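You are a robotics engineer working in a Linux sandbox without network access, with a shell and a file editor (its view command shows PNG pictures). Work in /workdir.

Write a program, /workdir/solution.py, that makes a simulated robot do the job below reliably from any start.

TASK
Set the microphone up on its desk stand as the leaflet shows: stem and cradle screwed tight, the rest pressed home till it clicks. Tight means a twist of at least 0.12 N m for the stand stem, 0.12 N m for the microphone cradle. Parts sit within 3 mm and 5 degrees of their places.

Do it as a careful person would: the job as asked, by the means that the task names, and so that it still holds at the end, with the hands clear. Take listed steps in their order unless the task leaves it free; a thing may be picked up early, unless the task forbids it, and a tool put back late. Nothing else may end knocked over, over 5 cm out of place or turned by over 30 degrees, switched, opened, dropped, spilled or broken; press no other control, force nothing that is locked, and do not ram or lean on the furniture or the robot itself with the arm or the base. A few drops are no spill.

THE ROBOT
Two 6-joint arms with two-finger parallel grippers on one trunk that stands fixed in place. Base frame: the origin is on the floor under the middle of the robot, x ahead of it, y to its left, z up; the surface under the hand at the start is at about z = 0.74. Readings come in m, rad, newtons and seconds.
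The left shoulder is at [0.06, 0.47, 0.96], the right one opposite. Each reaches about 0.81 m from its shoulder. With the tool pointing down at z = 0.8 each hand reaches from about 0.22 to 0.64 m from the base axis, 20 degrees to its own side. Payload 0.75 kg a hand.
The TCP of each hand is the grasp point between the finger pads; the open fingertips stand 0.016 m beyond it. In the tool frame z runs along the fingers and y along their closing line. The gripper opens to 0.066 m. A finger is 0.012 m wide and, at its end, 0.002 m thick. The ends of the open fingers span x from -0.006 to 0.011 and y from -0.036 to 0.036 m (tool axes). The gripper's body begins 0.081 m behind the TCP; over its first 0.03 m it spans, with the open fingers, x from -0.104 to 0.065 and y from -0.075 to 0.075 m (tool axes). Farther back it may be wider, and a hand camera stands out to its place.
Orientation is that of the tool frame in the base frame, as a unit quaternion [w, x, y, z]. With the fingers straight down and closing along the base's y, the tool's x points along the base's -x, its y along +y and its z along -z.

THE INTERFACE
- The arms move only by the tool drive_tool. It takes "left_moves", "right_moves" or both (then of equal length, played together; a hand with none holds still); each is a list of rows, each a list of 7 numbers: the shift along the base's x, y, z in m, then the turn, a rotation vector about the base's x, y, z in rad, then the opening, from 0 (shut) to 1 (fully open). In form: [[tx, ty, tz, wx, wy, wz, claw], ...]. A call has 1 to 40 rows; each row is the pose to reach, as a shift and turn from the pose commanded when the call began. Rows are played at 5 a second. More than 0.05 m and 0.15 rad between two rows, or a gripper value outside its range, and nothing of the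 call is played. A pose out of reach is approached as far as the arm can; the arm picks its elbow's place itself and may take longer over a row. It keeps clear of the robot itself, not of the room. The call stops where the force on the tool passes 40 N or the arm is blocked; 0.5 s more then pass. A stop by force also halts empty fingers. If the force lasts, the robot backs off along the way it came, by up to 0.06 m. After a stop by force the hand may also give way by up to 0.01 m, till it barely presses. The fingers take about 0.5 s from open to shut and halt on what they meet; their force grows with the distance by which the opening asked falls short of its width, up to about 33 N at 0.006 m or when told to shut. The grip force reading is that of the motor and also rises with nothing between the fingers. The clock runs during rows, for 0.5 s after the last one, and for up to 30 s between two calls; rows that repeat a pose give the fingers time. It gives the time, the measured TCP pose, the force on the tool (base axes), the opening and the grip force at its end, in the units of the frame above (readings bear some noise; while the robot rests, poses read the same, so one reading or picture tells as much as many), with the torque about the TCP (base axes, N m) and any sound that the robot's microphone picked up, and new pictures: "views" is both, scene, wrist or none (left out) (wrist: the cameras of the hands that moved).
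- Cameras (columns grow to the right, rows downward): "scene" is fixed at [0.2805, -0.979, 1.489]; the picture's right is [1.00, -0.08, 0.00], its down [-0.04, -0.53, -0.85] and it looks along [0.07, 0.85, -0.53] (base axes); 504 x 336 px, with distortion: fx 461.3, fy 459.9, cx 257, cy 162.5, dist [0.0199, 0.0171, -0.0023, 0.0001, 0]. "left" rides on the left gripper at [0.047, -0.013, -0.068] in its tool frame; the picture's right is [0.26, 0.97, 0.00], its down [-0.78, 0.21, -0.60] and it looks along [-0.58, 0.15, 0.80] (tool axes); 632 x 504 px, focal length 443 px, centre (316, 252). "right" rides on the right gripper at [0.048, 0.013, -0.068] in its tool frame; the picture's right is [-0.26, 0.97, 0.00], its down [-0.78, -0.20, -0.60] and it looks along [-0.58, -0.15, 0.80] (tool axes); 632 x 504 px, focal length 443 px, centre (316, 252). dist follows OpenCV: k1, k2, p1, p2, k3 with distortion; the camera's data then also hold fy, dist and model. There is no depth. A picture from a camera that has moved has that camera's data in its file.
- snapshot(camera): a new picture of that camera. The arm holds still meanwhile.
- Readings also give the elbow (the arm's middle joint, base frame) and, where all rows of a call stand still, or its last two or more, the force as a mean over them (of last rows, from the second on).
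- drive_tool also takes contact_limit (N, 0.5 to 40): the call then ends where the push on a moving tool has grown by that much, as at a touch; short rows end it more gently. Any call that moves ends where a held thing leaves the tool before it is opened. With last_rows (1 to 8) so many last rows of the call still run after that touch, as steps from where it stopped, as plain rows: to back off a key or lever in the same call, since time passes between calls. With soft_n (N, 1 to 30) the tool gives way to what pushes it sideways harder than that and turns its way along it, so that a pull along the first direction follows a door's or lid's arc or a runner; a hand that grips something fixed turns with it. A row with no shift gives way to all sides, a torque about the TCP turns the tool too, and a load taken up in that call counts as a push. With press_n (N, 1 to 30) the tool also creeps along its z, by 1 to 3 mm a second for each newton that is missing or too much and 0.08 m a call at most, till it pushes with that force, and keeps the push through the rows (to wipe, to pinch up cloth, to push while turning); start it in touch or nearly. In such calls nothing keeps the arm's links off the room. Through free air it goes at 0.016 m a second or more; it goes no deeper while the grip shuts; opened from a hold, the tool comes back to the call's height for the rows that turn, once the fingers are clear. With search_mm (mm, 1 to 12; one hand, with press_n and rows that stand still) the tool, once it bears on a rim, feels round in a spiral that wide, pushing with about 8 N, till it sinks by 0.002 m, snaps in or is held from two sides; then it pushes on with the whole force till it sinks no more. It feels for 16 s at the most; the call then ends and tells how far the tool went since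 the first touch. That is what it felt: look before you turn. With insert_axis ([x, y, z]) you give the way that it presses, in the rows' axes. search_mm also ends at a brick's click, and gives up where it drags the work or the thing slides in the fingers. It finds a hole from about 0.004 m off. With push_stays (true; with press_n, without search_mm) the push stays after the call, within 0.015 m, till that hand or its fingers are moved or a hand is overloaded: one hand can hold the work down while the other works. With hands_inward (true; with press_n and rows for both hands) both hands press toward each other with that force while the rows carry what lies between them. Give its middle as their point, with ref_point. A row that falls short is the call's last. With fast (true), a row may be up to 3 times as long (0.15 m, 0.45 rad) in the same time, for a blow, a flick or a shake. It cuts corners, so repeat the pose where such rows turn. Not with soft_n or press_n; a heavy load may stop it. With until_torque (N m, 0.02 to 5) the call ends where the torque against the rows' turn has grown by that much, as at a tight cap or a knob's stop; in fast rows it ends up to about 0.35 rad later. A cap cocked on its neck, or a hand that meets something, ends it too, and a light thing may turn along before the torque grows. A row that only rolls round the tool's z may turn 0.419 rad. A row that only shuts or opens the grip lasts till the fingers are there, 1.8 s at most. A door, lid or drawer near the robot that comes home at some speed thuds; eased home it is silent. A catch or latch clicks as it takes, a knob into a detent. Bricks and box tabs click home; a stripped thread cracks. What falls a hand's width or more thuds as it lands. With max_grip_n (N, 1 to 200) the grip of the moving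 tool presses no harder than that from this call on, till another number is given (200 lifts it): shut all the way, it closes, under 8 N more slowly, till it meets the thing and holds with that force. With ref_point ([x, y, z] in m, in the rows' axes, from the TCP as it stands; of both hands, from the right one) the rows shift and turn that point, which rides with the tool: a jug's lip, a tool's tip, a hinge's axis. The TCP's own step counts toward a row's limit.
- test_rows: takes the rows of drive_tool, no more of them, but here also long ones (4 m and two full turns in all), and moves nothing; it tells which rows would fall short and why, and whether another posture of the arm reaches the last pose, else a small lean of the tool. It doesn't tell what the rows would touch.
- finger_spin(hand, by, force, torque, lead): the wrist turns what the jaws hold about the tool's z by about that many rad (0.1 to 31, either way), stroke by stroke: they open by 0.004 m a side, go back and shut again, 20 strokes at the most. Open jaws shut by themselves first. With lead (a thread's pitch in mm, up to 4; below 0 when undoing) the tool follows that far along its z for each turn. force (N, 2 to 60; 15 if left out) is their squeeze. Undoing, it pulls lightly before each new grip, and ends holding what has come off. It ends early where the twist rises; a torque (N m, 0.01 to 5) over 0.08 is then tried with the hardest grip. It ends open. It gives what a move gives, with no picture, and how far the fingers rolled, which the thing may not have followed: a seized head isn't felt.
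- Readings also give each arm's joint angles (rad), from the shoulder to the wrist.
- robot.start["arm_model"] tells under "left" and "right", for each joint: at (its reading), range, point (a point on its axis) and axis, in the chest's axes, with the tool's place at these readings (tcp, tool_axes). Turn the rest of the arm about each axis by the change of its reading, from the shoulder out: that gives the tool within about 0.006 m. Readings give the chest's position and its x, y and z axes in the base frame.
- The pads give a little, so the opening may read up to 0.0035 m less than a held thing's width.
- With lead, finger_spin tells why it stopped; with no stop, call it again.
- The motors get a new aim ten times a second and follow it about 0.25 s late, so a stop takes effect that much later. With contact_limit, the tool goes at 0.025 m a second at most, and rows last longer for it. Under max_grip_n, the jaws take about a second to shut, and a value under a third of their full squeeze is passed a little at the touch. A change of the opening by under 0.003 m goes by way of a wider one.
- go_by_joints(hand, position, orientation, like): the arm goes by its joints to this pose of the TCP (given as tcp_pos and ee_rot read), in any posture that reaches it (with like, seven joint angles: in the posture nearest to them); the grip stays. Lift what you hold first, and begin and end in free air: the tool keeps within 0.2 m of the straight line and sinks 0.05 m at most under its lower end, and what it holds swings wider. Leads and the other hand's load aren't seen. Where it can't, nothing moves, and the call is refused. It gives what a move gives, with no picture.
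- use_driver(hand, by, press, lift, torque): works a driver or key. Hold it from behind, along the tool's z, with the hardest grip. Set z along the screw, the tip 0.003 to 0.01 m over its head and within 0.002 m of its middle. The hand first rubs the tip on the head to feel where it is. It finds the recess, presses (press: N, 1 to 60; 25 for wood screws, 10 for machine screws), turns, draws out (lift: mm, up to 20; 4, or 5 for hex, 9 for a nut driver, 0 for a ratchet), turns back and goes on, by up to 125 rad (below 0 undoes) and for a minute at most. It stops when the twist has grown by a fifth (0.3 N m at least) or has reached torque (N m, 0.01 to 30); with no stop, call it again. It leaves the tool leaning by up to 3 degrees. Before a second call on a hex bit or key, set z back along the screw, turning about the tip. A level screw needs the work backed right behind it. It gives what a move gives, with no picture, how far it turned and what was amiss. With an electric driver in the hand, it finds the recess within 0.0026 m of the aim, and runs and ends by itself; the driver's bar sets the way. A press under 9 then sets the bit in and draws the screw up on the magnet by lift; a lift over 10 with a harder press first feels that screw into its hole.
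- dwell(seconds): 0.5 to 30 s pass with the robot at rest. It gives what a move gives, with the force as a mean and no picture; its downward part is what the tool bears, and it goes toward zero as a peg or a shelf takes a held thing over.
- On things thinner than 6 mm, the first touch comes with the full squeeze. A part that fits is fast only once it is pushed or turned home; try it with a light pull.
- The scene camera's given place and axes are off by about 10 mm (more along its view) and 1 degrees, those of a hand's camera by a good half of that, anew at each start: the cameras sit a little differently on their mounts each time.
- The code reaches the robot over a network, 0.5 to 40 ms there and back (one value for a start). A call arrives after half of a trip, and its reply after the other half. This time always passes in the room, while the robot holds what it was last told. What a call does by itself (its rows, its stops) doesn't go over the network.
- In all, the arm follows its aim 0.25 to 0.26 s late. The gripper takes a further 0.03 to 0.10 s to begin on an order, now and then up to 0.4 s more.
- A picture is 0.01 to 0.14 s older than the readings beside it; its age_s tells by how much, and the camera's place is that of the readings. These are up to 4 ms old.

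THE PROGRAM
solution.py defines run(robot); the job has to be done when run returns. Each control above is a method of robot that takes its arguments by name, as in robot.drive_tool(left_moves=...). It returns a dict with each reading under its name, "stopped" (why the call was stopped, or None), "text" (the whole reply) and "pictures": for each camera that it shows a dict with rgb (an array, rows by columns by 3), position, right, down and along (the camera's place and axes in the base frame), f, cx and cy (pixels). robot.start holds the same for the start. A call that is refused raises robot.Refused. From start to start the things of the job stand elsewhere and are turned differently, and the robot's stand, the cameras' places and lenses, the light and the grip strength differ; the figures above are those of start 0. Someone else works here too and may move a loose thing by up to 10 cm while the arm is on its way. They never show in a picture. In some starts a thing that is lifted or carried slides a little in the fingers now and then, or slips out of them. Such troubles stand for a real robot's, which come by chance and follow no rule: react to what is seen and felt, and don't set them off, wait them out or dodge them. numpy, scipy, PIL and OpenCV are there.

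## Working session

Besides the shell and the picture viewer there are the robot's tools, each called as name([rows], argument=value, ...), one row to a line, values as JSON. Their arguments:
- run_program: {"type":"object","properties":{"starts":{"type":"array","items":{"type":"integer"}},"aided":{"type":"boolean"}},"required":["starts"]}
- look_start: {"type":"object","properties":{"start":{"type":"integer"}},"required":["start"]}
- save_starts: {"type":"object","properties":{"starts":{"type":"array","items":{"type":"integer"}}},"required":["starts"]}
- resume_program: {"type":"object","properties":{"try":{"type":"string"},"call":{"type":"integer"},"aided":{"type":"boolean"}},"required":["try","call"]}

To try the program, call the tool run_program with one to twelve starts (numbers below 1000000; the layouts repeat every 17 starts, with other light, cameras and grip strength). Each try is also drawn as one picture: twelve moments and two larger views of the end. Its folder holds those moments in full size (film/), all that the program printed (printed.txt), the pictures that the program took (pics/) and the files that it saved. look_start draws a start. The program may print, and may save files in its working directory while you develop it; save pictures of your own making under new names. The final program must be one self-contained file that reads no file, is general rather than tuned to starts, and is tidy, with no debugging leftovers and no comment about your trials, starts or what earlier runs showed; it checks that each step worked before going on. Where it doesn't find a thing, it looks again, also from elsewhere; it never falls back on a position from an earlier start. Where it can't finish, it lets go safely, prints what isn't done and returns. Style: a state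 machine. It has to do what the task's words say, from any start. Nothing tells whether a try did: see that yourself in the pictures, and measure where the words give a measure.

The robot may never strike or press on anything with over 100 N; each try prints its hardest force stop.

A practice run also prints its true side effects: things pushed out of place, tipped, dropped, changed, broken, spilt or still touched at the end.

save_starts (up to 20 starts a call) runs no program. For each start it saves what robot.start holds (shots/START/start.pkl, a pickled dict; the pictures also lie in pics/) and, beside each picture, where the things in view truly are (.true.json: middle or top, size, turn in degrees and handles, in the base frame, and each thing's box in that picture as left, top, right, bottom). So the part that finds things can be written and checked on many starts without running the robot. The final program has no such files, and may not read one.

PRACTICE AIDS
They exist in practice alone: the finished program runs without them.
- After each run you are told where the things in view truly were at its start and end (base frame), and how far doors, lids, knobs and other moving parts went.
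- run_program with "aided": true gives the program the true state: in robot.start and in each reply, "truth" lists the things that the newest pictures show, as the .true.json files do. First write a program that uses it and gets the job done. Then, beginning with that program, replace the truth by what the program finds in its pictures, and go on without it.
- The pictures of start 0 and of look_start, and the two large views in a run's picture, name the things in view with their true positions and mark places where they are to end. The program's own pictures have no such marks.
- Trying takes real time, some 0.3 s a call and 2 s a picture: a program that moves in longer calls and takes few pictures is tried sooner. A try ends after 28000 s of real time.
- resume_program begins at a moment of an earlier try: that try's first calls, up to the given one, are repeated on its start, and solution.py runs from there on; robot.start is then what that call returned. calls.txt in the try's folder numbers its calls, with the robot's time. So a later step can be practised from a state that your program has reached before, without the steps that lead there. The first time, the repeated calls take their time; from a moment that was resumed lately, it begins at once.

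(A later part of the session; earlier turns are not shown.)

```bash
cd /workdir && cat src/60_room* src/70_hand*
```

```text
# ---------------------------------------------------------------- keeping clear of things

FINGER_BALLS = np.array([[1, 1, 12.5, 2.5], [7, 1, 12.5, 2.5], [-1, 3.5, 5, 4], [7, 3.5, 5, 4],
                         [-3, 6, -6, 6], [8, 6, -6, 6], [-6, 10.5, -22, 9], [8, 10.5, -22, 9],
                         [-9, 15, -40, 13], [9, 15, -40, 13], [-10, 14, -62, 14], [10, 14, -62, 14]]) * MM
BODY_BALLS = np.array([[x, y, -96, 16] for x in (-14, 14) for y in (-62, -38, -13, 13, 38, 62)]
                      + [[-83, 0, -105, 32], [-45, 0, -115, 26], [52, 0, -77, 22], [38, 0, -102, 20],
                         [0, 0, -128, 36], [0, 0, -165, 34], [0, 0, -200, 34]]) * MM
LOAD_BALLS = {
    "stem": [[0, 0, 12, 15], [0, 0, 35, 10], [0, 0, 55, 10], [0, 0, 73, 9]],
    "cradle": [[0, 0, 12, 15], [0, 0, 31, 25]],
    "body": [[0, 0, z, 16] for z in (14, 36, 58, 80, 104)],
    "grille": [[0, 0, 17, 20], [0, 0, 34, 19]],
    "shield": ([[0, 0, 14, 7], [0, 0, 33, 11], [0, 0, 54, 11]] + [[0, 0, z, 6] for z in range(75, 170, 15)]
               + [[0, 34 * np.cos(a), 209 + 34 * np.sin(a), 9] for a in np.arange(14) * np.pi / 7]),
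}
ROBOT_BODY = Solids([pose((-0.12, 0, 0.6)), pose((-0.2, 0, 1.2))] + [pose(p) for p in SHOULDER.values()],
                    [(0.3, 0.7, 0.235), (0.2, 0.25, 0.5), (0.08, 0.08, 0.12), (0.08, 0.08, 0.12)],
                    [False, False, True, True])
CLUTTER_CORNER, CLUTTER_STEP, CLUTTER_CELLS = np.array([0.1, -0.7, TABLE + 0.005]), 0.01, (80, 141, 34)


def travel_length(change):
    return np.linalg.norm(change * [0.6, 0.6, 0.45, 0.2, 0.2, 0.1], axis=-1)


def passable_part(a, b, passable):
    """The postures on the straight way from a to b up to the first that is not passable, and whether b is reached."""
    Q = np.linspace(a, b, 2 + int(travel_length(b - a) / 0.012))[1:]
    good = passable(Q)
    return Q[:np.argmin(np.r_[good, False])], good.all()


def connect(ends, targets, passable):
    """Grows a tree of ways from each end toward the targets. Returns the first way on which they meet, or None."""
    trees = [[[end]] for end in ends]

    def grow(tree, target):
        way = tree[np.argmin(travel_length(np.array([way[-1] for way in tree]) - target))]
        Q, reached = passable_part(way[-1], target, passable)
        Q = Q if reached else Q[:len(Q) * 3 // 4]
        tree += [way + [q] for q in Q[::-8]]
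        return way + list(Q[-1:]), reached

    for i, target in enumerate([ends[0], *targets]):
        one, _ = grow(trees[i % 2], target)
        other, met = grow(trees[1 - i % 2], one[-1])
        if met:
            return (one + other[-2::-1])[::-1 if i % 2 else 1]
    return None


def shorten(path, passable):
    """Cuts the corners of a way."""
    points = [q for a, b in zip(path, path[1:]) for q in np.linspace(a, b, 2 + int(travel_length(b - a) / 0.05))[1:]]
    short = [path[0]]
    while points:
        far = next((i for i in range(len(points) - 1, 0, -1) if passable_part(short[-1], points[i], passable)[1]), 0)
        short.append(points[far])
        points = points[far + 1:]
    return short


class Room:
    """Distances from an arm to the table, the job's things, the other arm and whatever else stands about."""

    def __init__(self, world):
        self.world, self.hands, self.clutter, self.free = world, {}, None, False
        self.random = np.random.default_rng(1)

    def map_clutter(self, views):
        """Counts as taken all space up to 0.18 m over the table through which no view saw bare wood."""
        world = self.world
        cells = CLUTTER_CORNER + CLUTTER_STEP * grid(*map(np.arange, CLUTTER_CELLS[:2] + (18,)))
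        free = self.free | (world.solids().distance(cells) < 0.03) | (cells[:, 0] < 0.22)
        for view in views:
            near = apply(inverse(world.camera(view)), cells)
            bare = cv2.morphologyEx(np.uint8(view.wood()), cv2.MORPH_OPEN, round_kernel(4)) > 0
            wood, shown = view.lookup(bare, view.project(near))
            free |= wood & shown & (near[:, 2] > 0.05)
        self.free = free
        height = (np.cumsum(free.reshape(CLUTTER_CELLS[:2] + (18,)), 2) == 0).sum(2)
        height = ndimage.grey_closing(ndimage.grey_opening(height, 2), 4)
        taken = np.arange(CLUTTER_CELLS[2]) < height[..., None]
        self.clutter = (ndimage.distance_transform_edt(~taken) - ndimage.distance_transform_edt(taken)) * CLUTTER_STEP

    def arm_solids(self, side, q, width):
        """An arm from its elbow on, as boxes and a cylinder."""
        T, points, _ = chain(side, q + self.world.zeros(side))
        along = unit(points[4] - points[2])
        forearm = pose((points[2] + points[4]) / 2, rot(unit(np.cross(Z, along)) * np.arccos(along[2])))
        blocks = np.array([[2, -2, 13, 14, 17], [0, -50, 22, 28, 31], [-20, -105, 96, 78, 30],
                           [50, -80, 25, 25, 25], [0, -175, 38, 38, 60]]) * MM
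        blocks[:2, 3] += width / 2
        solids = Solids([*(T @ pose(blocks[:, :1] * X + blocks[:, 1:2] * Z)), forearm],
                        [*blocks[:, 2:], (0.04, 0.04, 0.18)], [False] * 5 + [True])
        return solids.placed(self.world.stand(side))

    def other_arm(self, side):
        """The other arm as it stands, with what it holds."""
        hand = next(hand for hand in self.hands.values() if hand.side != side)
        solids = self.arm_solids(hand.side, hand.q, hand.width)
        return solids + SHAPES[hand.load[0]].solids.placed(hand.tool @ hand.load[1]) if hand.load else solids

    def unsure(self):
        """The space in which the missing things may stand."""
        lost = self.world.lost.values()
        heights = [max(offset[2, 3] + SHAPES[name].height for name, offset in group.items()) for _, group in lost]
        return Solids([pose(place) for place, _ in lost], [(0.14, 0.14, h) for h in heights], [True] * len(lost))

    def clearance(self, side, Q, width, load=None, touching=(), extra=Solids()):
        """The least distance to any obstacle in each posture.

        load is a held thing's name and its pose in the tool's axes. The fingers' ends and the load may
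        come near the things named in touching, and near the table if "table" is among them.
        """
        world = self.world
        good = within_range(Q)
        out = np.full(len(Q), -1.0)
        if not good.any():
            return out
        T, points, _ = chain(side, Q[good] + world.zeros(side))
        finger = FINGER_BALLS + [0, width / 2, 0, 0]
        balls = np.vstack([finger, finger * [1, -1, 1, 1], BODY_BALLS])
        is_load = np.zeros(len(balls), bool)
        if load:
            held = np.array(LOAD_BALLS[load[0]]) * MM
            balls = np.vstack([balls, np.c_[apply(load[1], held[:, :3]), held[:, 3]]])
            is_load = np.arange(len(balls)) >= len(is_load)
        forearm = points[:, 4:5] + np.linspace(0.15, 1, 6)[:, None] * (points[:, 2:3] - points[:, 4:5])
        centres = apply(world.stand(side), np.concatenate([apply(T, balls[:, :3]), forearm], 1))
        radii, is_load = np.r_[balls[:, 3], [0.036] * 6], np.r_[is_load, [False] * 6]
        may_touch = is_load | np.r_[balls[:, 2] > -0.05, [False] * 6]
        distance = centres[..., 2] - TABLE
        if "table" in touching:
            distance[:, may_touch] = np.where(is_load, 1, radii + 0.005 + 2 * (distance - radii))[:, may_touch]
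        away = [*touching, load and load[0]]
        touched = [name for name in world.things if name not in touching or name == away[-1]]
        for solids, which in ((world.solids(away) + ROBOT_BODY + extra, slice(None)),
                              (world.solids(touched), ~may_touch)):
            some = centres[:, which]
            distance[:, which] = np.minimum(distance[:, which], solids.distance(some.reshape(-1, 3)).reshape(some.shape[:2]))
        if self.clutter is None:
            other = centres[..., 2] - (TABLE + 0.26)
        else:
            index = np.moveaxis((centres - CLUTTER_CORNER) / CLUTTER_STEP, -1, 0)
            other = ndimage.map_coordinates(self.clutter, index, order=1, mode="nearest")
            other += np.maximum(index[2] - CLUTTER_CELLS[2], 0) * CLUTTER_STEP + 0.01 * may_touch
        out[good] = (np.minimum(distance, other) - radii).min(1)
        return out

    def detours(self, side, ends, count):
        """Random postures about the way between two, most of them higher and nearer to the shoulder."""
        world, random = self.world, self.random
        along = np.clip(random.uniform(-0.3, 1.3, (count, 1)), 0, 1)
        Q = ends[0] + along * (ends[1] - ends[0])
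        first, last = world.tool(side, ends)
        turn = unrot(last[:3, :3] @ first[:3, :3].T)
        T = pose(first[:3, 3] + along * (last - first)[:3, 3], np.array([rot(a * turn) for a in along]) @ first[:3, :3])
        T[::2] = world.tool(side, Q[::2])
        reach = random.uniform(0.02, 0.3, (count, 1))
        shift = reach * unit(random.normal(size=(count, 3)) * 0.7 + Z * 0.8
                             + 0.4 * unit(SHOULDER[side] - T[:, :3, 3]) - 0.4 * T[:, :3, 2])
        yaw, pitch = random.normal(size=(2, count)) * reach[:, 0] * 2
        Q = world.joints(side, pose(T[:, :3, 3] + shift, spin(2, yaw) @ T[:, :3, :3] @ spin(1, pitch / 2)), Q)
        return Q[within_range(Q)]

    def route(self, side, start, goal, width, load=None):
        """Postures between which straight moves of the joints are clear, or None. A load is tipped little."""
        world = self.world
        ends = np.array([np.clip(start, JOINT_LOW + 1e-3, JOINT_HIGH - 1e-3), goal])
        tools = world.tool(side, ends)
        extra = self.other_arm(side) + self.unsure()
        at_ends = self.clearance(side, ends, width, load, (), extra)

        def passable(Q):
            T = world.tool(side, Q)
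            gone = np.linalg.norm(T[:, None, :3, 3] - tools[:, :3, 3], axis=2)
            needed = np.minimum(margin, (at_ends - 0.002 + 8 * margin * gone).min(1))
            good = self.clearance(side, Q, width, load, (), extra) >= needed
            return good & (lean_of(T @ load[1]) < lean_of(tools @ load[1]).max() + tip) if load else good

        for margin, tip in ((0.018, 0.35), (0.018, 0.8), (0.01, 1.6)):
            Q = self.detours(side, ends, 600)
            if path := connect(ends, Q[passable(Q)][:200], passable):
                return shorten(shorten(path, passable)[::-1], passable)[::-1]
        return None
# ---------------------------------------------------------------- moving one hand

STIFFNESS = np.array([43, 265, 227, 10.4, 37, 10.4])
PLAY = np.array([2.3, 3.5, 6, 2, 2, 2]) * 0.001
NOTICED = np.array([0.7, 1.5, 1.5, 2, 2, 2]) * 0.001
SAG = np.array([0, 0.039, 0.023, 0.03, 0.03, 0])
GAP = 0.018


class Trouble(Exception):
    """A step could not be carried out."""
    weight, missing = 1, None


class Missing(Trouble):
    """A thing is not where it was believed to be."""

    def __init__(self, name):
        super().__init__(f"the {name} is not where it was")
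        self.missing = name


class NotFound(Trouble):
    """A thing is nowhere to be seen."""
    weight = 4


class Hand:
    """One arm. Its aim is kept ahead of the wanted posture by the sag and the friction of each joint."""

    def __init__(self, robot, side, world, room):
        self.robot, self.side, self.world, self.room = robot, side, world, room
        room.hands[side] = self
        self.clicked = False
        self.read(robot.start)
        self.claw = min(1.0, self.width / FULL_OPENING)
        self.lead, self.unsure = self.slack(self.q)[0], np.ones(6, bool)

    def read(self, reply):
        side = self.side
        q = np.delete(reply[f"{side}_joint angles"], 2) * JOINT_SIGN[side]
        T = chain(side, q)[0]
        error = np.r_[reply[f"{side}_tcp_pos"] - T[:3, 3],
                      unrot(from_quaternion(reply[f"{side}_ee_rot"]) @ T[:3, :3].T)]
        weight = np.array([3, 3, 3, 1, 1, 1])
        J = jacobian(side, q) * weight[:, None]
        self.q = q + np.linalg.solve(J.T @ J + np.eye(6), J.T @ (weight * error))
        self.listen(reply)
        self.width = reply[f"{side}_gripper_width"]
        self.force = np.array(reply[f"{side}_wrist_force"])
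        self.twist = -np.array(reply[f"{side}_wrist_torque"]) @ T[:3, 2]

    def listen(self, reply):
        self.clicked |= any(sound in str(reply.get("heard")) for sound in ("snap", "click"))

    @property
    def tool(self):
        return self.world.tool(self.side, self.q)

    @property
    def load(self):
        held = [name for name in self.world.things if self.world.held_by(name) == self.side]
        return (held[0], self.world.where(held[0])) if held else None

    @property
    def has_dropped(self):
        return self.load and self.width < 0.002

    def joints(self, T, near=None):
        return self.world.joints(self.side, T, self.q if near is None else near)

    def eased(self, T):
        """A tool pose, leant outward as far as is needed to bring it within easy reach."""
        axis = unit(np.cross(T[:3, 3] - SHOULDER[self.side], Z))
        poses = [pose(T[:3, 3], rot(lean * axis) @ T[:3, :3]) for lean in np.arange(0, 0.6, 0.03)]
        return poses[np.argmax(self.joints(np.array(poses))[:, 2] > 0.55)]

    def slack(self, q):
        """The lead that each joint needs against gravity, and against its friction."""
        T, points, axes = chain(self.side, q)
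        sag = SAG * np.cross(axes, (T[:3, 3] + points[4]) / 2 - points)[:, 2]
        return sag, PLAY + np.abs(sag) * [0, 0.5, 0, 0, 0, 0]

    def drive(self, aims, claws=None, **options):
        """Plays joint aims as rows from the present aim."""
        start, rows = chain(self.side, self.q + self.lead)[0], []
        for T, claw in zip(chain(self.side, np.array(aims))[0], claws or [self.claw] * len(aims)):
            rows.append([*(T[:3, 3] - start[:3, 3]), *unrot(T[:3, :3] @ start[:3, :3].T), claw])
        reply = self.robot.drive_tool(**{f"{self.side}_moves": np.array(rows).tolist()}, **options)
        self.read(reply)
        self.claw, self.lead = rows[-1][6], aims[-1] - self.q
        if reply["stopped"] or "press_n" in options:
            self.lead, self.unsure[:] = self.slack(self.q)[0] * ("now the measured one" not in reply["text"]), True
        return reply

    def follow(self, Q, push=0.0, hold=0, **options):
        """Moves through postures. push is a downward force to be added at each of them."""
        start, last, way, aims = self.q, self.q, np.zeros(6), []
        for q in Q:
            sag, play = self.slack(q)
            moved = np.abs(q - last) > NOTICED
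            way, last = np.where(moved, np.sign(q - last), way), np.where(moved, q, last)
            bend = -push * jacobian(self.side, q)[2] / STIFFNESS
            aims.append(q + sag + bend + play * np.clip(way + 2 * bend / play, -1, 1))
        reply = self.drive(aims + aims[-1:] * hold, **options)
        if not (push or reply["stopped"]):
            moved = (self.q - start) * way > 0.003
            self.lead += moved * np.where(self.unsure, 1, 0.4) * (sag + play * way - self.lead)
            self.lead = np.clip(self.lead, sag - play - 0.008, sag + play + 0.008)
            self.unsure &= ~moved
        return reply

    def line(self, T, step=0.012):
        """The postures on a straight line to a tool pose."""
        start, Q = self.tool, [self.q]
        shift, turn = T[:3, 3] - start[:3, 3], unrot(T[:3, :3] @ start[:3, :3].T)
        count = 1 + int(max(np.linalg.norm(shift) / step, np.linalg.norm(turn) / 0.1))
        for part in np.arange(1, count + 1) / count:
            Q.append(self.joints(pose(start[:3, 3] + part * shift, rot(part * turn) @ start[:3, :3]), Q[-1]))
        if not np.isfinite(Q).all() or count > 38:
            raise Trouble(f"the {self.side} hand cannot go straight there")
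        return Q[1:]

    def move(self, T, step=0.012, **options):
        return self.expect_free(self.follow(self.line(T, step), **options))

    def settle(self, T, point=(0, 0, 0), within=MM, step=0.012):
        """Goes straight to a pose and corrects until a point of the tool is within reach of its place."""
        for attempt in range(8):
            error = apply(self.tool, np.array([point]))[0] - apply(T, np.array([point]))[0]
            turned = np.linalg.norm(unrot(self.tool[:3, :3] @ T[:3, :3].T))
            if np.linalg.norm(error * [1, 1, 0.35]) < within * (1 + attempt / 10) and turned < 0.025:
                return
            self.move(T, step, hold=1)

    def expect_free(self, reply):
        if reply["stopped"]:
            raise Trouble(f"the {self.side} hand was stopped: {reply['stopped']}")
        if self.has_dropped:
            raise Trouble(f"the {self.load[0]} has slipped out")
        return reply

    def travel(self, goal):
        """Goes to a posture by a clear route."""
        if not within_range(goal):
            raise Trouble(f"the {self.side} hand does not reach there")
        for _ in range(3):
            load = self.load
            route = self.room.route(self.side, self.q, goal, self.width, load)
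            if route is None:
                raise Trouble(f"no clear route for the {self.side} hand")
            Q = []
            for a, b in zip(route, route[1:]):
                T = chain(self.side, np.linspace(a, b, 21))[0]
                pace = max(np.linalg.norm(np.diff(T[:, :3, 3], axis=0), axis=1).max() / (0.025 if load else 0.036),
                           max(np.linalg.norm(unrot(u[:3, :3] @ v[:3, :3].T)) for u, v in zip(T, T[1:])) / 0.115,
                           np.abs(b - a).max() / 20 / 0.13)
                speed = np.minimum(1, np.arange(1, int(20 * pace) + 5) / 3)
                speed = np.minimum(speed, speed[::-1])
                Q += list(a + (np.cumsum(speed) / speed.sum())[:, None] * (b - a))
            for part in np.array_split(Q, 1 + len(Q) // 26):
                self.expect_free(self.follow(part))
            if np.abs(self.q - goal).max() < 0.15:
                return
            if np.abs(self.q - goal)[3] > 1.5:
                self.untangle()
        raise Trouble(f"the {self.side} arm does not take the posture asked")

    def untangle(self):
        """Turns a wrist that has flipped over back, high above the table."""
        self.move(shifted(self.tool, Z * np.clip(TABLE + 0.4 - self.tool[2, 3], 0, 0.2)))
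        T = chain(self.side, self.q)[0]
        like = np.insert(solve_joints(self.side, T) * JOINT_SIGN[self.side], 2, 0)
        turn = unrot(T[:3, :3])
        angle = np.linalg.norm(turn)
        self.read(self.robot.go_by_joints(hand=self.side, position=T[:3, 3].tolist(), like=like.tolist(),
                                          orientation=[np.cos(angle / 2), *(np.sin(angle / 2) * unit(turn))]))
        self.lead, self.unsure[:] = self.slack(self.q)[0], True

    def roll(self, angle, step, hold=0, **options):
        """Turns the last joint alone; any push stays as it is."""
        angles = np.linspace(0, angle, 2 + int(abs(angle) / step))[1:]
        aims = list(self.q + self.lead + np.outer(angles, np.eye(6)[5]))
        return self.drive(aims + aims[-1:] * hold, **options)

    def push(self, force):
        return self.follow([self.q], force, hold=2)

    def feel_in(self):
        """Presses down and feels round for the hole."""
        self.drive([self.q + self.lead] * 3, press_n=8, search_mm=5, insert_axis=[0, 0, -1])

    def back_off(self, distance):
        self.move(self.eased(self.tool @ pose(-distance * Z)))

    def withdraw(self, shift):
        """Goes straight as far along a shift as the way gets no tighter."""
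        T = shifted(self.tool, np.linspace(0, 1, 11)[:, None] * shift)
        Q = self.joints(T)
        free = self.room.clearance(self.side, Q, self.width, self.load, extra=self.room.other_arm(self.side))
        reached = np.argmin(np.r_[free >= min(free[0] - 0.003, 0.008), False]) - 1
        if reached > 0 and within_range(Q[reached]):
            self.follow(self.line(T[reached]))

    def grip(self, width):
        """Opens or shuts the fingers to a width; 0 grips with full force."""
        self.claw = min(1.0, width / FULL_OPENING)
        self.drive([self.q + self.lead] * 2)

    def lower_load(self):
        """Lowers what is held straight down till it touches something."""
        if load := self.load:
            height = SHAPES[load[0]].solids.placed(self.tool @ load[1]).spans()[0].min() - TABLE
            self.follow(self.line(self.eased(shifted(self.tool, -height * Z))), contact_limit=5)
            self.world.put(load[0], self.tool @ load[1], FALLEN)

    def clear_out(self):
        """Loosens the fingers and draws them back from whatever they are at."""
        self.grip(max(self.claw * FULL_OPENING, self.width + GAP * (self.claw == 0)))
        self.withdraw(-0.09 * self.tool[:3, 2])

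    def view(self):
        reply = self.robot.snapshot(camera=self.side)
        self.listen(reply)
        return self.world.add(View(self.side, reply["pictures"][self.side], self.q, self.width))

    def sees(self, tools, points):
        """Which points of the room the camera would see from each tool pose, past the fingers and the load."""
        mount, model = self.world.mount(self.side), self.world.views[0]
        on_tool = apply(inverse(tools), points).reshape(-1, 3)
        near = apply(inverse(mount), on_tool)
        seen = (np.abs(model.project(near) - model.centre) < model.size / 2 - 15).all(1) & (near[:, 2] > 0.04)
        seen &= ~fingers_hide(self.width - 0.004, mount[:3, 3], on_tool)
        if self.load:
            seen &= ~SHAPES[self.load[0]].solids.placed(self.load[1]).hides(mount[:3, 3], on_tool)
        return seen.reshape(len(tools), -1)
```

```bash
cd /workdir && cat src/72_scout* src/74_plan*
```

```text
# ---------------------------------------------------------------- finding the things

WORK_MIDDLE = np.array([0.46, 0.0, TABLE])
WORK_SPAN = (0.24, 0.32)


def turned(step, end=2 * np.pi):
    return pose(R=spin(2, np.arange(0, end, step)))


class Scout:
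    """Chooses where to look from, and finds the things."""

    def __init__(self, world, room, hands):
        self.world, self.room, self.hands = world, room, hands
        self.random = np.random.default_rng(2)

    def park(self, hand):
        side = np.sign(SHOULDER[hand.side][1])
        goal = hand.joints(pose((0.27, 0.47 * side, TABLE + 0.37), pointing(0, 0.1)), np.zeros(6))
        if np.abs(goal - hand.q).max() > 0.1:
            hand.travel(goal)

    def use(self, hand):
        """Gets the other hand out of the way."""
        for other in self.hands.values():
            if other is not hand:
                self.park(other)
        return hand

    def overviews(self, hand, aim, ranges, count=4000):
        """Clear postures from which the camera looks down at about the aim."""
        toward = aim - SHOULDER[hand.side]
        heading = np.arctan2(toward[1], toward[0]) + self.random.uniform(-1.3, 1.3, count)
        along = pointing(heading, self.random.uniform(0.15, 0.85, count))[..., 2]
        R = pointing(heading, np.arccos(-along[:, 2]), self.random.uniform(-1.1, 1.1, count))
        R = R @ spin(2, yaw_of(self.world.mount(hand.side)))
        distance = self.random.uniform(*ranges, (count, 1))
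        eyes = aim + self.random.normal(size=(count, 3)) * [0.2, 0.2, 0] * distance - along * distance
        Q = hand.joints(pose(eyes, R) @ inverse(self.world.mount(hand.side)), np.zeros(6))[eyes[:, 0] > 0.2]
        Q = Q[within_range(Q) & (Q[:, 4] > 0.35) & (np.abs(Q[:, 3]) < 1.3) & (Q[:, 2] > 0.55)][:600]
        return Q[self.room.clearance(hand.side, Q, hand.width, hand.load, extra=self.room.unsure()) > 0.025]

    def tour(self, hand, aim, cells, seen, count, ranges):
        """Takes pictures of the aim from unlike postures, covering the cells that were seen least."""
        if not hand.load and hand.claw < 1:
            hand.grip(FULL_OPENING)
        Q = self.overviews(hand, aim, ranges)
        if not len(Q):
            return []
        tools = self.world.tool(hand.side, Q)
        covered = hand.sees(tools, cells)
        centred = hand.sees(tools, aim + grid([-0.05, 0.05], [-0.05, 0.05], [0.01])).mean(1)
        views, weight = [], [2, 2, 1.5, 1.5, 1.5, 0.7]
        for _ in range(count):
            earlier = np.array([view.q for view in self.world.views[-20:] if view.side == hand.side] + [hand.q])
            unlike = np.linalg.norm((Q[:, None] - earlier) * weight, axis=2)
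            gain = covered @ 0.5 ** seen / (0.5 ** seen).sum()
            best = np.argmax(2 * gain + 0.5 * np.minimum(unlike.min(1), 1.6) - 0.12 * unlike[:, -1] + 2 * centred)
            hand.travel(Q[best])
            views.append(hand.view())
            seen += covered[best]
        return views

    def survey(self):
        """Looks the table over with both hands, corrects the arms' readings and finds the things."""
        world = self.world
        world.forget()
        aim, views = WORK_MIDDLE, []
        offsets = grid(*(np.linspace(-s, s, 9) for s in WORK_SPAN), [0.03])
        seen = np.zeros(len(offsets))
        for hand in self.hands.values():
            self.use(hand)
            own = []
            for count in (2, 5):
                own += self.tour(hand, aim, aim * [0, 1, 0] + WORK_MIDDLE + offsets, seen, count, (0.34, 0.52))
                discs = [(world.camera(view) @ disc.T)[:3, 3] for view in views + own if (disc := world.spot_disc(view))]
                aim = np.r_[np.median(discs, 0)[:2], TABLE] if discs else aim
            if not world.fit_mount(own):
                raise Trouble(f"the {hand.side} camera does not show its fingers")
            views += own
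        agreed = world.anchor(views)
        if min(sum(view.side == side for view in agreed) for side in self.hands) < 4:
            raise Missing("base")
        place = world.where("base")[:3, 3]
        del world.things["base"]
        world.put("base", world.search(SHAPES["base"], views, turned(0.1), place[None])[0], spread=FRESH)
        world.observe(views)
        middle = WORK_MIDDLE + place * Y
        for name in ("shield", "cradle", "grille", "body", "stem"):
            world.lost[name] = middle, dict.fromkeys([name] + ["holder"] * (name == "shield"), pose())
            self.adopt(name, views, self.best_fit(name, views, [self.standing(name, views, middle, WORK_SPAN)]), CLEARLY_SEEN)
        world.observe(views, (3,))
        self.room.map_clutter(views)

    def standing(self, name, views, middle, span):
        """The likeliest pose of a thing that stands upright within span of the middle, and what it rests on."""
        world = self.world
        rough = SHAPES[{"shield": "rod", "base": "disc"}.get(name, name)]
        T, = world.search(rough, views, pose()[None], world.free_places(middle, span, 0.004))
        if rough is not SHAPES[name]:
            T, = world.search(SHAPES[name], views, turned(0.05), T[:3, 3] + grid(*[[-0.002, 0, 0.002]] * 2, [0]))
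        return T, ON_TABLE if T[2, 3] == TABLE else FALLEN

    def guesses(self, name, views, middle, span):
        """The ways in which a missing thing may have come to rest: upright, in its holder, on the stand or fallen."""
        world, shape = self.world, SHAPES[name]
        yield self.standing(name, views, middle, span)
        if name == "shield" and "holder" in world.things:
            yield world.where("holder"), ON_STAND
        if name in PARTS and "base" in world.things and PARTS[name].partner in world.group("base"):
            heights = grid([0], [0], np.arange(0, PARTS[name].entry + 0.003, 0.002))
            yield world.search(shape, views, world.where("base")[None] @ PARTS[name].seat, heights)[0], ON_STAND
        for pitch in FALLEN_PITCHES.get(name, ()):
            stances = turned(0.26 if pitch < np.pi else 7) @ shape.stance(pitch)
            for T in world.search(shape, views, stances, world.free_places(middle, span, 0.006), 5, 6):
                yield world.polish(shape, views, T, self.random), FALLEN

    def best_fit(self, name, views, guesses):
        """Fits a missing thing to the views from each guess. Returns the best fit's quality, pose and rest."""
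        world, fits = self.world, []
        known = dict(world.things)
        for T, rest in guesses:
            self.suppose(name, views, T, rest)
            fits.append((world.shows(views, name) or 0, world.where(name), rest))
            world.things = dict(known)
        world.observe(views, (4,))
        return max(fits, key=lambda fit: fit[0])

    def suppose(self, name, views, T, rest):
        world = self.world
        world.put(name, T, rest, spread=FRESH if rest == ON_TABLE else 4)
        for other, offset in world.lost[name][1].items():
            if rest == ON_TABLE or name == "base":
                world.fix(other, name, offset)
        world.observe(views, (5, 4))

    def adopt(self, name, views, fit, least):
        """Notes a missing thing's place if the fit's quality is at least so good."""
        if fit[0] > least:
            self.suppose(name, views, *fit[1:])
            del self.world.lost[name]
        return fit[0] > least

    def look_round(self, name, aim, span, count, ranges, turn=0):
        """Takes pictures of the table about an aim and fits a missing thing to them. Returns the views and the fit."""
        hands = sorted(self.hands.values(), key=lambda hand: (bool(hand.load), np.linalg.norm(SHOULDER[hand.side] - aim)))
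        cells = aim + grid(*[np.linspace(-span, span, 7)] * 2, [0.03])
        views = self.tour(self.use(hands[turn]), aim, cells, np.zeros(len(cells)), count, ranges)
        if not views:
            return views, (0,)
        self.world.observe(views)
        return views, self.best_fit(name, views, self.guesses(name, views, aim, (span, span)))

    def find(self, name):
        """Looks for a missing thing, from farther afield each time, and checks from close by what looks like it."""
        middle = np.r_[self.world.lost[name][0][:2], TABLE]
        for attempt, span in enumerate((0.15, 0.22, 0.35)):
            views, fit = self.look_round(name, middle, span, 3 + attempt, (0.3 + 0.03 * attempt, 0.48), attempt % 2)
            if fit[0] > SEEN:
                place = SHAPES[name].middle(fit[1])
                self.world.lost[name] = np.r_[place[:2], self.world.lost[name][0][2]], self.world.lost[name][1]
                if fit[0] < SURELY_SEEN or fit[2] == FALLEN:
                    near = 0.18 + SHAPES[name].height / 2
                    close, check = self.look_round(name, np.r_[place[:2], TABLE], 0.036, 3, (near, near + 0.1))
                    views, fit = views + close, check if close else fit
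                if self.adopt(name, views, fit, (SEEN + CLEARLY_SEEN) / 2):
                    return self.room.map_clutter(views)
        raise NotFound(f"the {name} cannot be found")

    def inspect(self, name):
        """Looks at a part on the stand from two sides, and whether the things about are still in their places."""
        world, T = self.world, self.world.where(name)
        hand = min(self.hands.values(), key=lambda hand: np.linalg.norm(hand.tool[:3, 3] - T[:3, 3]))
        points = np.vstack([T[:3, 3] + grid([0], [0], [0, 0.05]), apply(world.where("base"), grid([-0.04, 0.06], [-0.04, 0.04], [0.01]))])
        views = self.tour(hand, points[:3].mean(0), points, np.zeros(len(points)), 2, (0.24, 0.34))
        if not views:
            raise Trouble(f"the {name} cannot be looked at")
        self.fit(views[0], "base", name)
        world.observe(views, (4, 3))
        if (world.shows(views, name) or 0) < SEEN:
            raise Missing(name)
        for other in set(world.things) - {"holder", name, *world.group("base")}:
            if (world.shows(views, other) or 1) < SEEN / 2:
                world.lose(other, world.where(other)[:3, 3])

    def peek(self, hand, T, name, points):
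        """Looks at points of a thing from the clear pose nearest to a tool pose that has them in view."""
        shift = self.random.normal(size=(3000, 3)) * self.random.uniform(0, 0.06, (3000, 1))
        pitch, yaw = self.random.uniform(-0.1, 0.7, 3000), self.random.normal(size=3000) * 0.15
        tools = pose(T[:3, 3] + shift, spin(2, yaw) @ T[:3, :3] @ spin(1, pitch))
        Q = hand.joints(tools, hand.joints(T, np.zeros(6)))
        score = hand.sees(tools, points).mean(1) - 3 * np.linalg.norm(shift, axis=1) - 0.4 * np.hypot(pitch, yaw)
        best = np.argsort(np.where(within_range(Q) & (Q[:, 2] > 0.5), -score, 9))[:400]
        clear = self.room.clearance(hand.side, Q[best], hand.width, hand.load) > 0.015
        if not clear.any():
            raise Trouble(f"the {name} cannot be looked at")
        hand.travel(Q[best[clear][0]])
        self.glance(hand, name)

    def glance(self, hand, *names):
        """Takes a close picture and fits a thing to it, and the others named if they are in view."""
        self.fit(hand.view(), *names)

    def fit(self, view, *names):
        for name in names:
            if (name == names[0] or self.world.in_view(view, name)) and not self.world.refit(view, name):
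                raise Missing(name)
# ---------------------------------------------------------------- choosing a hand and a grasp

HEADINGS, ROLLS = np.arange(72) * np.pi / 36, np.linspace(-2.7, 2.7, 55)
BACK_OFF, HIGH_BACK_OFF, LIFT, HOVER = 0.06, 0.08, 0.04, 0.016
SOCKET = np.array([0.0601, 0, 0.028])
HIGHEST_SEATING_GRIP, LONGEST_STROKE = 0.113, 2.9


@dataclass(frozen=True)
class Grip:
    """A way to hold a part: at a height on its axis, the tool tilted from straight above and short of its full depth."""
    height: float
    tilt: float
    cost: float
    short: float = 0.0

    def holds(self):
        return backed(grasps(Z * self.height, HEADINGS, self.tilt), self.short)


def usual_grips(height, *tilts):
    return [Grip(height, tilt, 0.12 * i) for i, tilt in enumerate(tilts)]


def spare_grips(height, short):
    """Grips for a part that has fallen over, with the camera on either side of it."""
    return [Grip(height, sign * tilt, 0.4 + 0.6 * tilt - 0.2 * sign, short)
            for sign in (1, -1) for tilt in (0.9, 1.05, 1.25, 1.4, 1.57, 1.75, 1.9, 2.1, 2.3)]


@dataclass(frozen=True)
class Part:
    """A part's place in the base's axes, and how it is gripped.

    Lowered on to its partner, it can meet the rim at entry over its seat, and is past the rim at inside.
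    """
    partner: str
    seat: np.ndarray
    entry: float
    inside: float
    grips: list
    turning_height: float = None


PARTS = {
    "stem": Part("base", pose(Z * 0.021), 0.0089, 0.0058,
                 usual_grips(0.04, 0, 0.3, 0.6, 0.9, 1.2) + spare_grips(0.046, 0.003), 0.014),
    "cradle": Part("stem", pose(Z * 0.0908), 0.0102, 0.0067,
                   usual_grips(0.029, 0, 0.3, 0.6, 0.9) + spare_grips(0.027, 0.002), 0.028),
    "body": Part("cradle", pose(Z * 0.112), 0.026, 0.02, usual_grips(0.062, 0.6, 0.3, 0.9, 1.2) + spare_grips(0.06, 0.002)),
    "grille": Part("body", pose(Z * 0.197), 0.034, 0.024, usual_grips(0.024, 0.6, 0.9, 0.3) + spare_grips(0.026, 0.002)),
    "shield": Part("base", pose((0.0601, 0, 0.013)), 0.014, 0.009,
                   usual_grips(0.078, 1.25, 1.4) + usual_grips(0.128, 1.25, 1.4) + spare_grips(0.051, 0.006)),
}


def grasps(point, headings, tilt):
    """Tool poses, in a thing's axes, that have a point of it between the pads."""
    return pose(point, pointing(headings, tilt)) @ pose(-PAD)


def width_in(name, hold):
    """The width of a thing where a tool pose in its axes has it between the pads."""
    return SHAPES[name].width(apply(hold, PAD[None])[0, 2])


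def opening_for(name, hold, fallen=False):
    return min(FULL_OPENING, width_in(name, hold) + (GAP if fallen else 0.03))


def backed(tools, distance=BACK_OFF):
    return tools @ pose(-distance * Z)


def standing_off(tools, distance=BACK_OFF):
    """Poses short of a grasp from which the camera has the thing well in view."""
    return tools @ pose((0.018, 0, -distance))


def ease(Q):
    """How easy postures are, up to 1: under 0 at a joint's end, at full stretch or with a straight wrist."""
    margin = np.minimum(Q - JOINT_LOW, JOINT_HIGH - Q).min(-1)
    worst = np.min([margin / 0.25 - 0.1, (Q[..., 2] - 0.48) / 0.35, (np.abs(Q[..., 4]) - 0.15) / 0.35], 0)
    return np.nan_to_num(np.minimum(worst, 1), nan=-1)


class Planner:
    """Rates the ways to take hold of things and to bring them to their places."""

    def __init__(self, world, room, hands):
        self.world, self.room, self.hands = world, room, hands

    def rate(self, hand, tools, passed, width, touching, load=None, extra=Solids()):
        """How good each tool pose is to work at (not at all up to 0), given the poses passed on the way."""
        Q = hand.joints(tools, np.zeros(6))
        score = ease(Q)
        for T in (tools, *passed):
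            good = score > 0
            P = hand.joints(T[good], Q[good])
            free = self.room.clearance(hand.side, P, width, load, touching, extra)
            score[good] = np.min([score[good], (free - 0.002) / 0.016, ease(P) + 0.4], 0)
        return np.where(score > 0, score + 0.2 * np.nan_to_num(np.cos(Q[:, 3] / 2) * np.cos(Q[:, 5] / 2)), -9)

    def rate_picks(self, hand, name, T, holds):
        """Rates taking up a part that is at T with each of some holds of one grip."""
        tools = T @ holds
        passed = standing_off(tools), backed(tools, BACK_OFF / 2), shifted(tools, LIFT * Z)
        return self.rate(hand, tools, passed, opening_for(name, holds[0], lean_of(T) > 0.5), (name, "table"))

    def rate_places(self, hand, name, hold, turns):
        """Rates seating a part that is held in one way, turned about its axis by each of the turns."""
        part = PARTS[name]
        if hold[2, 3] > HIGHEST_SEATING_GRIP:
            return np.full(len(turns), -9.0)
        tools = self.world.where("base") @ part.seat @ pose(R=spin(2, turns)) @ hold
        above = shifted(tools, Z * (part.entry + HOVER))
        score = self.rate(hand, tools, [above, backed(tools), backed(tools, BACK_OFF / 2)], opening_for(name, hold), (name,))
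        carried = self.rate(hand, above, [], width_in(name, hold), (part.partner, "base"), (name, inverse(hold)))
        return np.minimum(score, carried + 0.3)

    def seatable(self, hand, name, grip):
        """How good each hold of a grip is for seating a part. Only the shield cannot be turned freely."""
        score = self.rate_places(hand, name, grip.holds()[0], HEADINGS)
        return np.maximum(score, np.roll(score, 36)) if name == "shield" else np.full(len(score), score.max())

    def ways(self, name):
        return [(hand, grip) for hand in self.hands.values() for grip in PARTS[name].grips]

    def best_pick(self, name, T, ways, seatable):
        """The best of some ways to take up a part that is at T, as its score, hand and hold.

        A hold that cannot seat the part is the last choice, unless it leaves room below for the other hand.
        """
        options = [(-np.inf, None, None)]
        for hand, grip in ways:
            holds = grip.holds()
            picks = self.rate_picks(hand, name, T, holds)
            if picks.max() > 0:
                places = seatable(hand, name, grip)
                direct = np.minimum(picks, places) + 0.2 * (picks + places) - grip.cost
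                score = np.where(places > 0, direct, 0.7 * picks - 5 * (grip.height < HIGHEST_SEATING_GRIP))
                options += [(score[i], hand, holds[i]) for i in np.flatnonzero(picks > 0)]
        return max(options, key=lambda option: option[0])

    def pick(self, name):
        _, hand, hold = self.best_pick(name, self.world.where(name), self.ways(name), self.seatable)
        if not hand:
            raise Trouble(f"no hand can take up the {name}")
        return hand, hold

    def place(self, hand, name):
        """The best turn about its axis with which to seat a held part, or None."""
        turns = np.array([0, np.pi]) if name == "shield" else HEADINGS
        score = self.rate_places(hand, name, inverse(self.world.where(name)), turns)
        return pose(R=spin(2, turns[score.argmax()])) if score.max() > 0 else None

    def put_down(self, hand, name):
        """A free place and a stance for a held part, if possible one from which it can be taken up for seating."""
        world, shape, held = self.world, SHAPES[name], self.world.where(name)
        hold, pitch = inverse(held), FALLEN_PITCHES[name][0]
        level = pose(R=spin(2, np.array([0, np.pi]) + (name != "shield") * np.arctan2(hold[0, 1], hold[1, 1])))
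        stances = np.array([*shape.stance(pitch) @ level] + [pose()] * (name != "shield"))
        cells = np.r_[world.where("base")[:2, 3] * [0, 1], 0] + WORK_MIDDLE + grid(*(np.arange(-s, s, 0.04) for s in WORK_SPAN), [0])
        poses = shifted((turned(0.52)[:, None] @ stances).reshape(-1, 1, 4, 4), cells).reshape(-1, 4, 4)
        tools = poses @ hold
        score = self.rate(hand, tools, [shifted(tools, LIFT * Z), backed(tools)], opening_for(name, hold, True), ("table",), (name, held))
        good = np.flatnonzero(score > max(0, 0.7 * score.max()))
        if not len(good):
            raise Trouble(f"there is no place to put the {name} down")
        seatable = functools.cache(self.seatable)
        ways = [(taker, grip) for taker, grip in self.ways(name) if seatable(taker, name, grip).max() > 0]
        some = poses[self.room.random.permutation(good)[:30]]
        return max(some, key=lambda T: self.best_pick(name, T, ways, seatable)[0])

    def hand_over(self, giver, taker, name):
        """A posture in which the giver holds a part out, and the hold with which the other hand takes it, or None."""
        world, held = self.world, self.world.where(name)
        grips = PARTS[name].grips[:2]
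        holds = np.vstack([grip.holds() for grip in grips])
        places = np.concatenate([self.seatable(taker, name, grip) for grip in grips])
        holds, places = holds[places > 0], places[places > 0]
        if not len(holds):
            return None
        cells = grid([0.34, 0.4, 0.46], np.arange(-0.15, 0.16, 0.05), [0.86, 0.94, 1.02], HEADINGS[::3])
        poses = pose(cells[:, :3], spin(2, cells[:, 3]))
        tools = poses @ inverse(held)
        giving = np.minimum(self.rate(giver, tools, [backed(tools)], 0.04, (), (name, held)), 1)
        reaching = ease(taker.joints(poses[:, None] @ holds, np.zeros(6)))
        apart = -((poses[:, None] @ holds)[..., :3, 2] * tools[:, None, :3, 2]).sum(-1)
        promise = np.minimum(giving[:, None], np.minimum(reaching, places)) + 0.5 * np.minimum(apart, 0.7)
        options = []
        for i in np.argsort(-promise.max(1))[:25]:
            q = giver.joints(tools[i], np.zeros(6))
            if giving[i] > 0:
                extra = self.room.arm_solids(giver.side, q, 0.04) + SHAPES[name].solids.placed(poses[i])
                clear = self.rate(taker, standing_off(poses[i] @ holds), [], 0.04, (), extra=extra)
                taking = self.rate(taker, poses[i] @ holds, [], 0.04, (), extra=self.room.arm_solids(giver.side, q, 0.04))
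                score = np.min([clear, taking, places], 0) + 0.1 * places
                options.append((min(score.max(), giving[i] + 0.1), q, holds[score.argmax()]))
        best = max(options, key=lambda option: option[0], default=[0])
        return best[1:] if best[0] > 0 else None

    def upright_posture(self, hand, name, T):
        height = PARTS[name].turning_height + PAD[2]
        return hand.joints(pose(T[..., :3, 3] + Z * height, pointing(0, 0)), np.zeros(6)) * [1, 1, 1, 1, 1, 0]

    def roll_room(self, hand, name):
        """For each of the ROLLS, the room that an upright hand has at a part on the stand, and on its way there."""
        Q = self.upright_posture(hand, name, self.world.where(name)) + np.outer(ROLLS, np.eye(6)[5])
        if ease(Q).max() <= 0:
            return np.zeros((2, len(Q)))
        T, width = self.world.tool(hand.side, Q), SHAPES[name].width(PARTS[name].turning_height) + GAP
        passed = T, backed(T, HIGH_BACK_OFF / 2), backed(T, HIGH_BACK_OFF), standing_off(T, HIGH_BACK_OFF)
        free = [np.where(within_range(P), self.room.clearance(hand.side, P, width, None, (name, "base", "stem")), 1)
                for P in hand.joints(np.array(passed), Q)]
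        return free[0], np.min(free, 0)

    def stroke(self, name):
        """A hand that can turn a part on the stand far with its tool upright, or None.

        With it come the first and the last roll of a stroke, and the roll at which to come and go.
        """
        rooms = {hand: self.roll_room(hand, name) for hand in self.hands.values()}
        for margin, least in ((0.015, 18), (0.008, 12), (0.003, 6)):
            for hand, (free, overhead) in rooms.items():
                labels, _ = ndimage.label(free > margin)
                span = labels == np.bincount(labels, labels > 0).argmax()
                if labels.any() and span.sum() >= least and overhead[span].max() > margin:
                    rolls = ROLLS[span]
                    spare = max(0, rolls[-1] - rolls[0] - LONGEST_STROKE) / 2
                    way_in = np.minimum(overhead[span], 0.03) - 0.002 * np.abs(rolls - rolls[0] - spare)
                    return hand, rolls[0] + spare, rolls[-1] - spare, rolls[way_in.argmax()]
        return None

    def upright_ease(self, T):
        """How easily the better hand gets upright over the cradle's seat, for poses of the base."""
        return np.max([ease(self.upright_posture(hand, "cradle", shifted(T @ PARTS["cradle"].seat, 0.007 * Z)))
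                       for hand in self.hands.values()], 0)

    def base_shift(self):
        """The least shift of the base over free table that brings it within easy reach of an upright hand."""
        T, others = self.world.where("base"), self.world.solids(self.world.group("base"))
        shifts = grid(np.arange(-0.15, 0.1501, 0.005), np.arange(-0.15, 0.1501, 0.005), [0])
        length = np.linalg.norm(shifts, axis=1)
        free = np.min([others.distance(apply(T, np.array([[x, 0, 0.01]])) + part * shifts) - radius
                       for x, radius in ((0, 0.055), (0.06, 0.016)) for part in (0.25, 0.5, 0.75, 1)], 0)
        easy = self.upright_ease(shifted(T, shifts))
        score = np.minimum(easy, 0.6) + 15 * np.minimum(free, 0.02) - 4 * length - 40 * np.maximum(length - 0.04, 0)
        score[(easy < 0.15) | (free < 0.004)] = -np.inf
        if not np.isfinite(score.max()):
            raise Trouble("the base cannot be brought within reach")
        return shifts[score.argmax()]

    def drag(self, shift):
        """The best hand and grasp on the base's socket for shifting the base."""
        holds = np.vstack([grasps(SOCKET, HEADINGS[::18], tilt) for tilt in (0.1, 0.35, 0.6, 0.85)])
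        tools = self.world.where("base") @ holds
        passed = standing_off(tools), shifted(tools, shift), shifted(backed(tools), shift)
        scores = {hand: self.rate(hand, tools, passed, width_in("base", holds[0]) + GAP, ("base",)) for hand in self.hands.values()}
        hand = max(scores, key=lambda hand: scores[hand].max())
        if scores[hand].max() <= 0:
            raise Trouble("no hand can take hold of the base")
        return hand, holds[scores[hand].argmax()]
```

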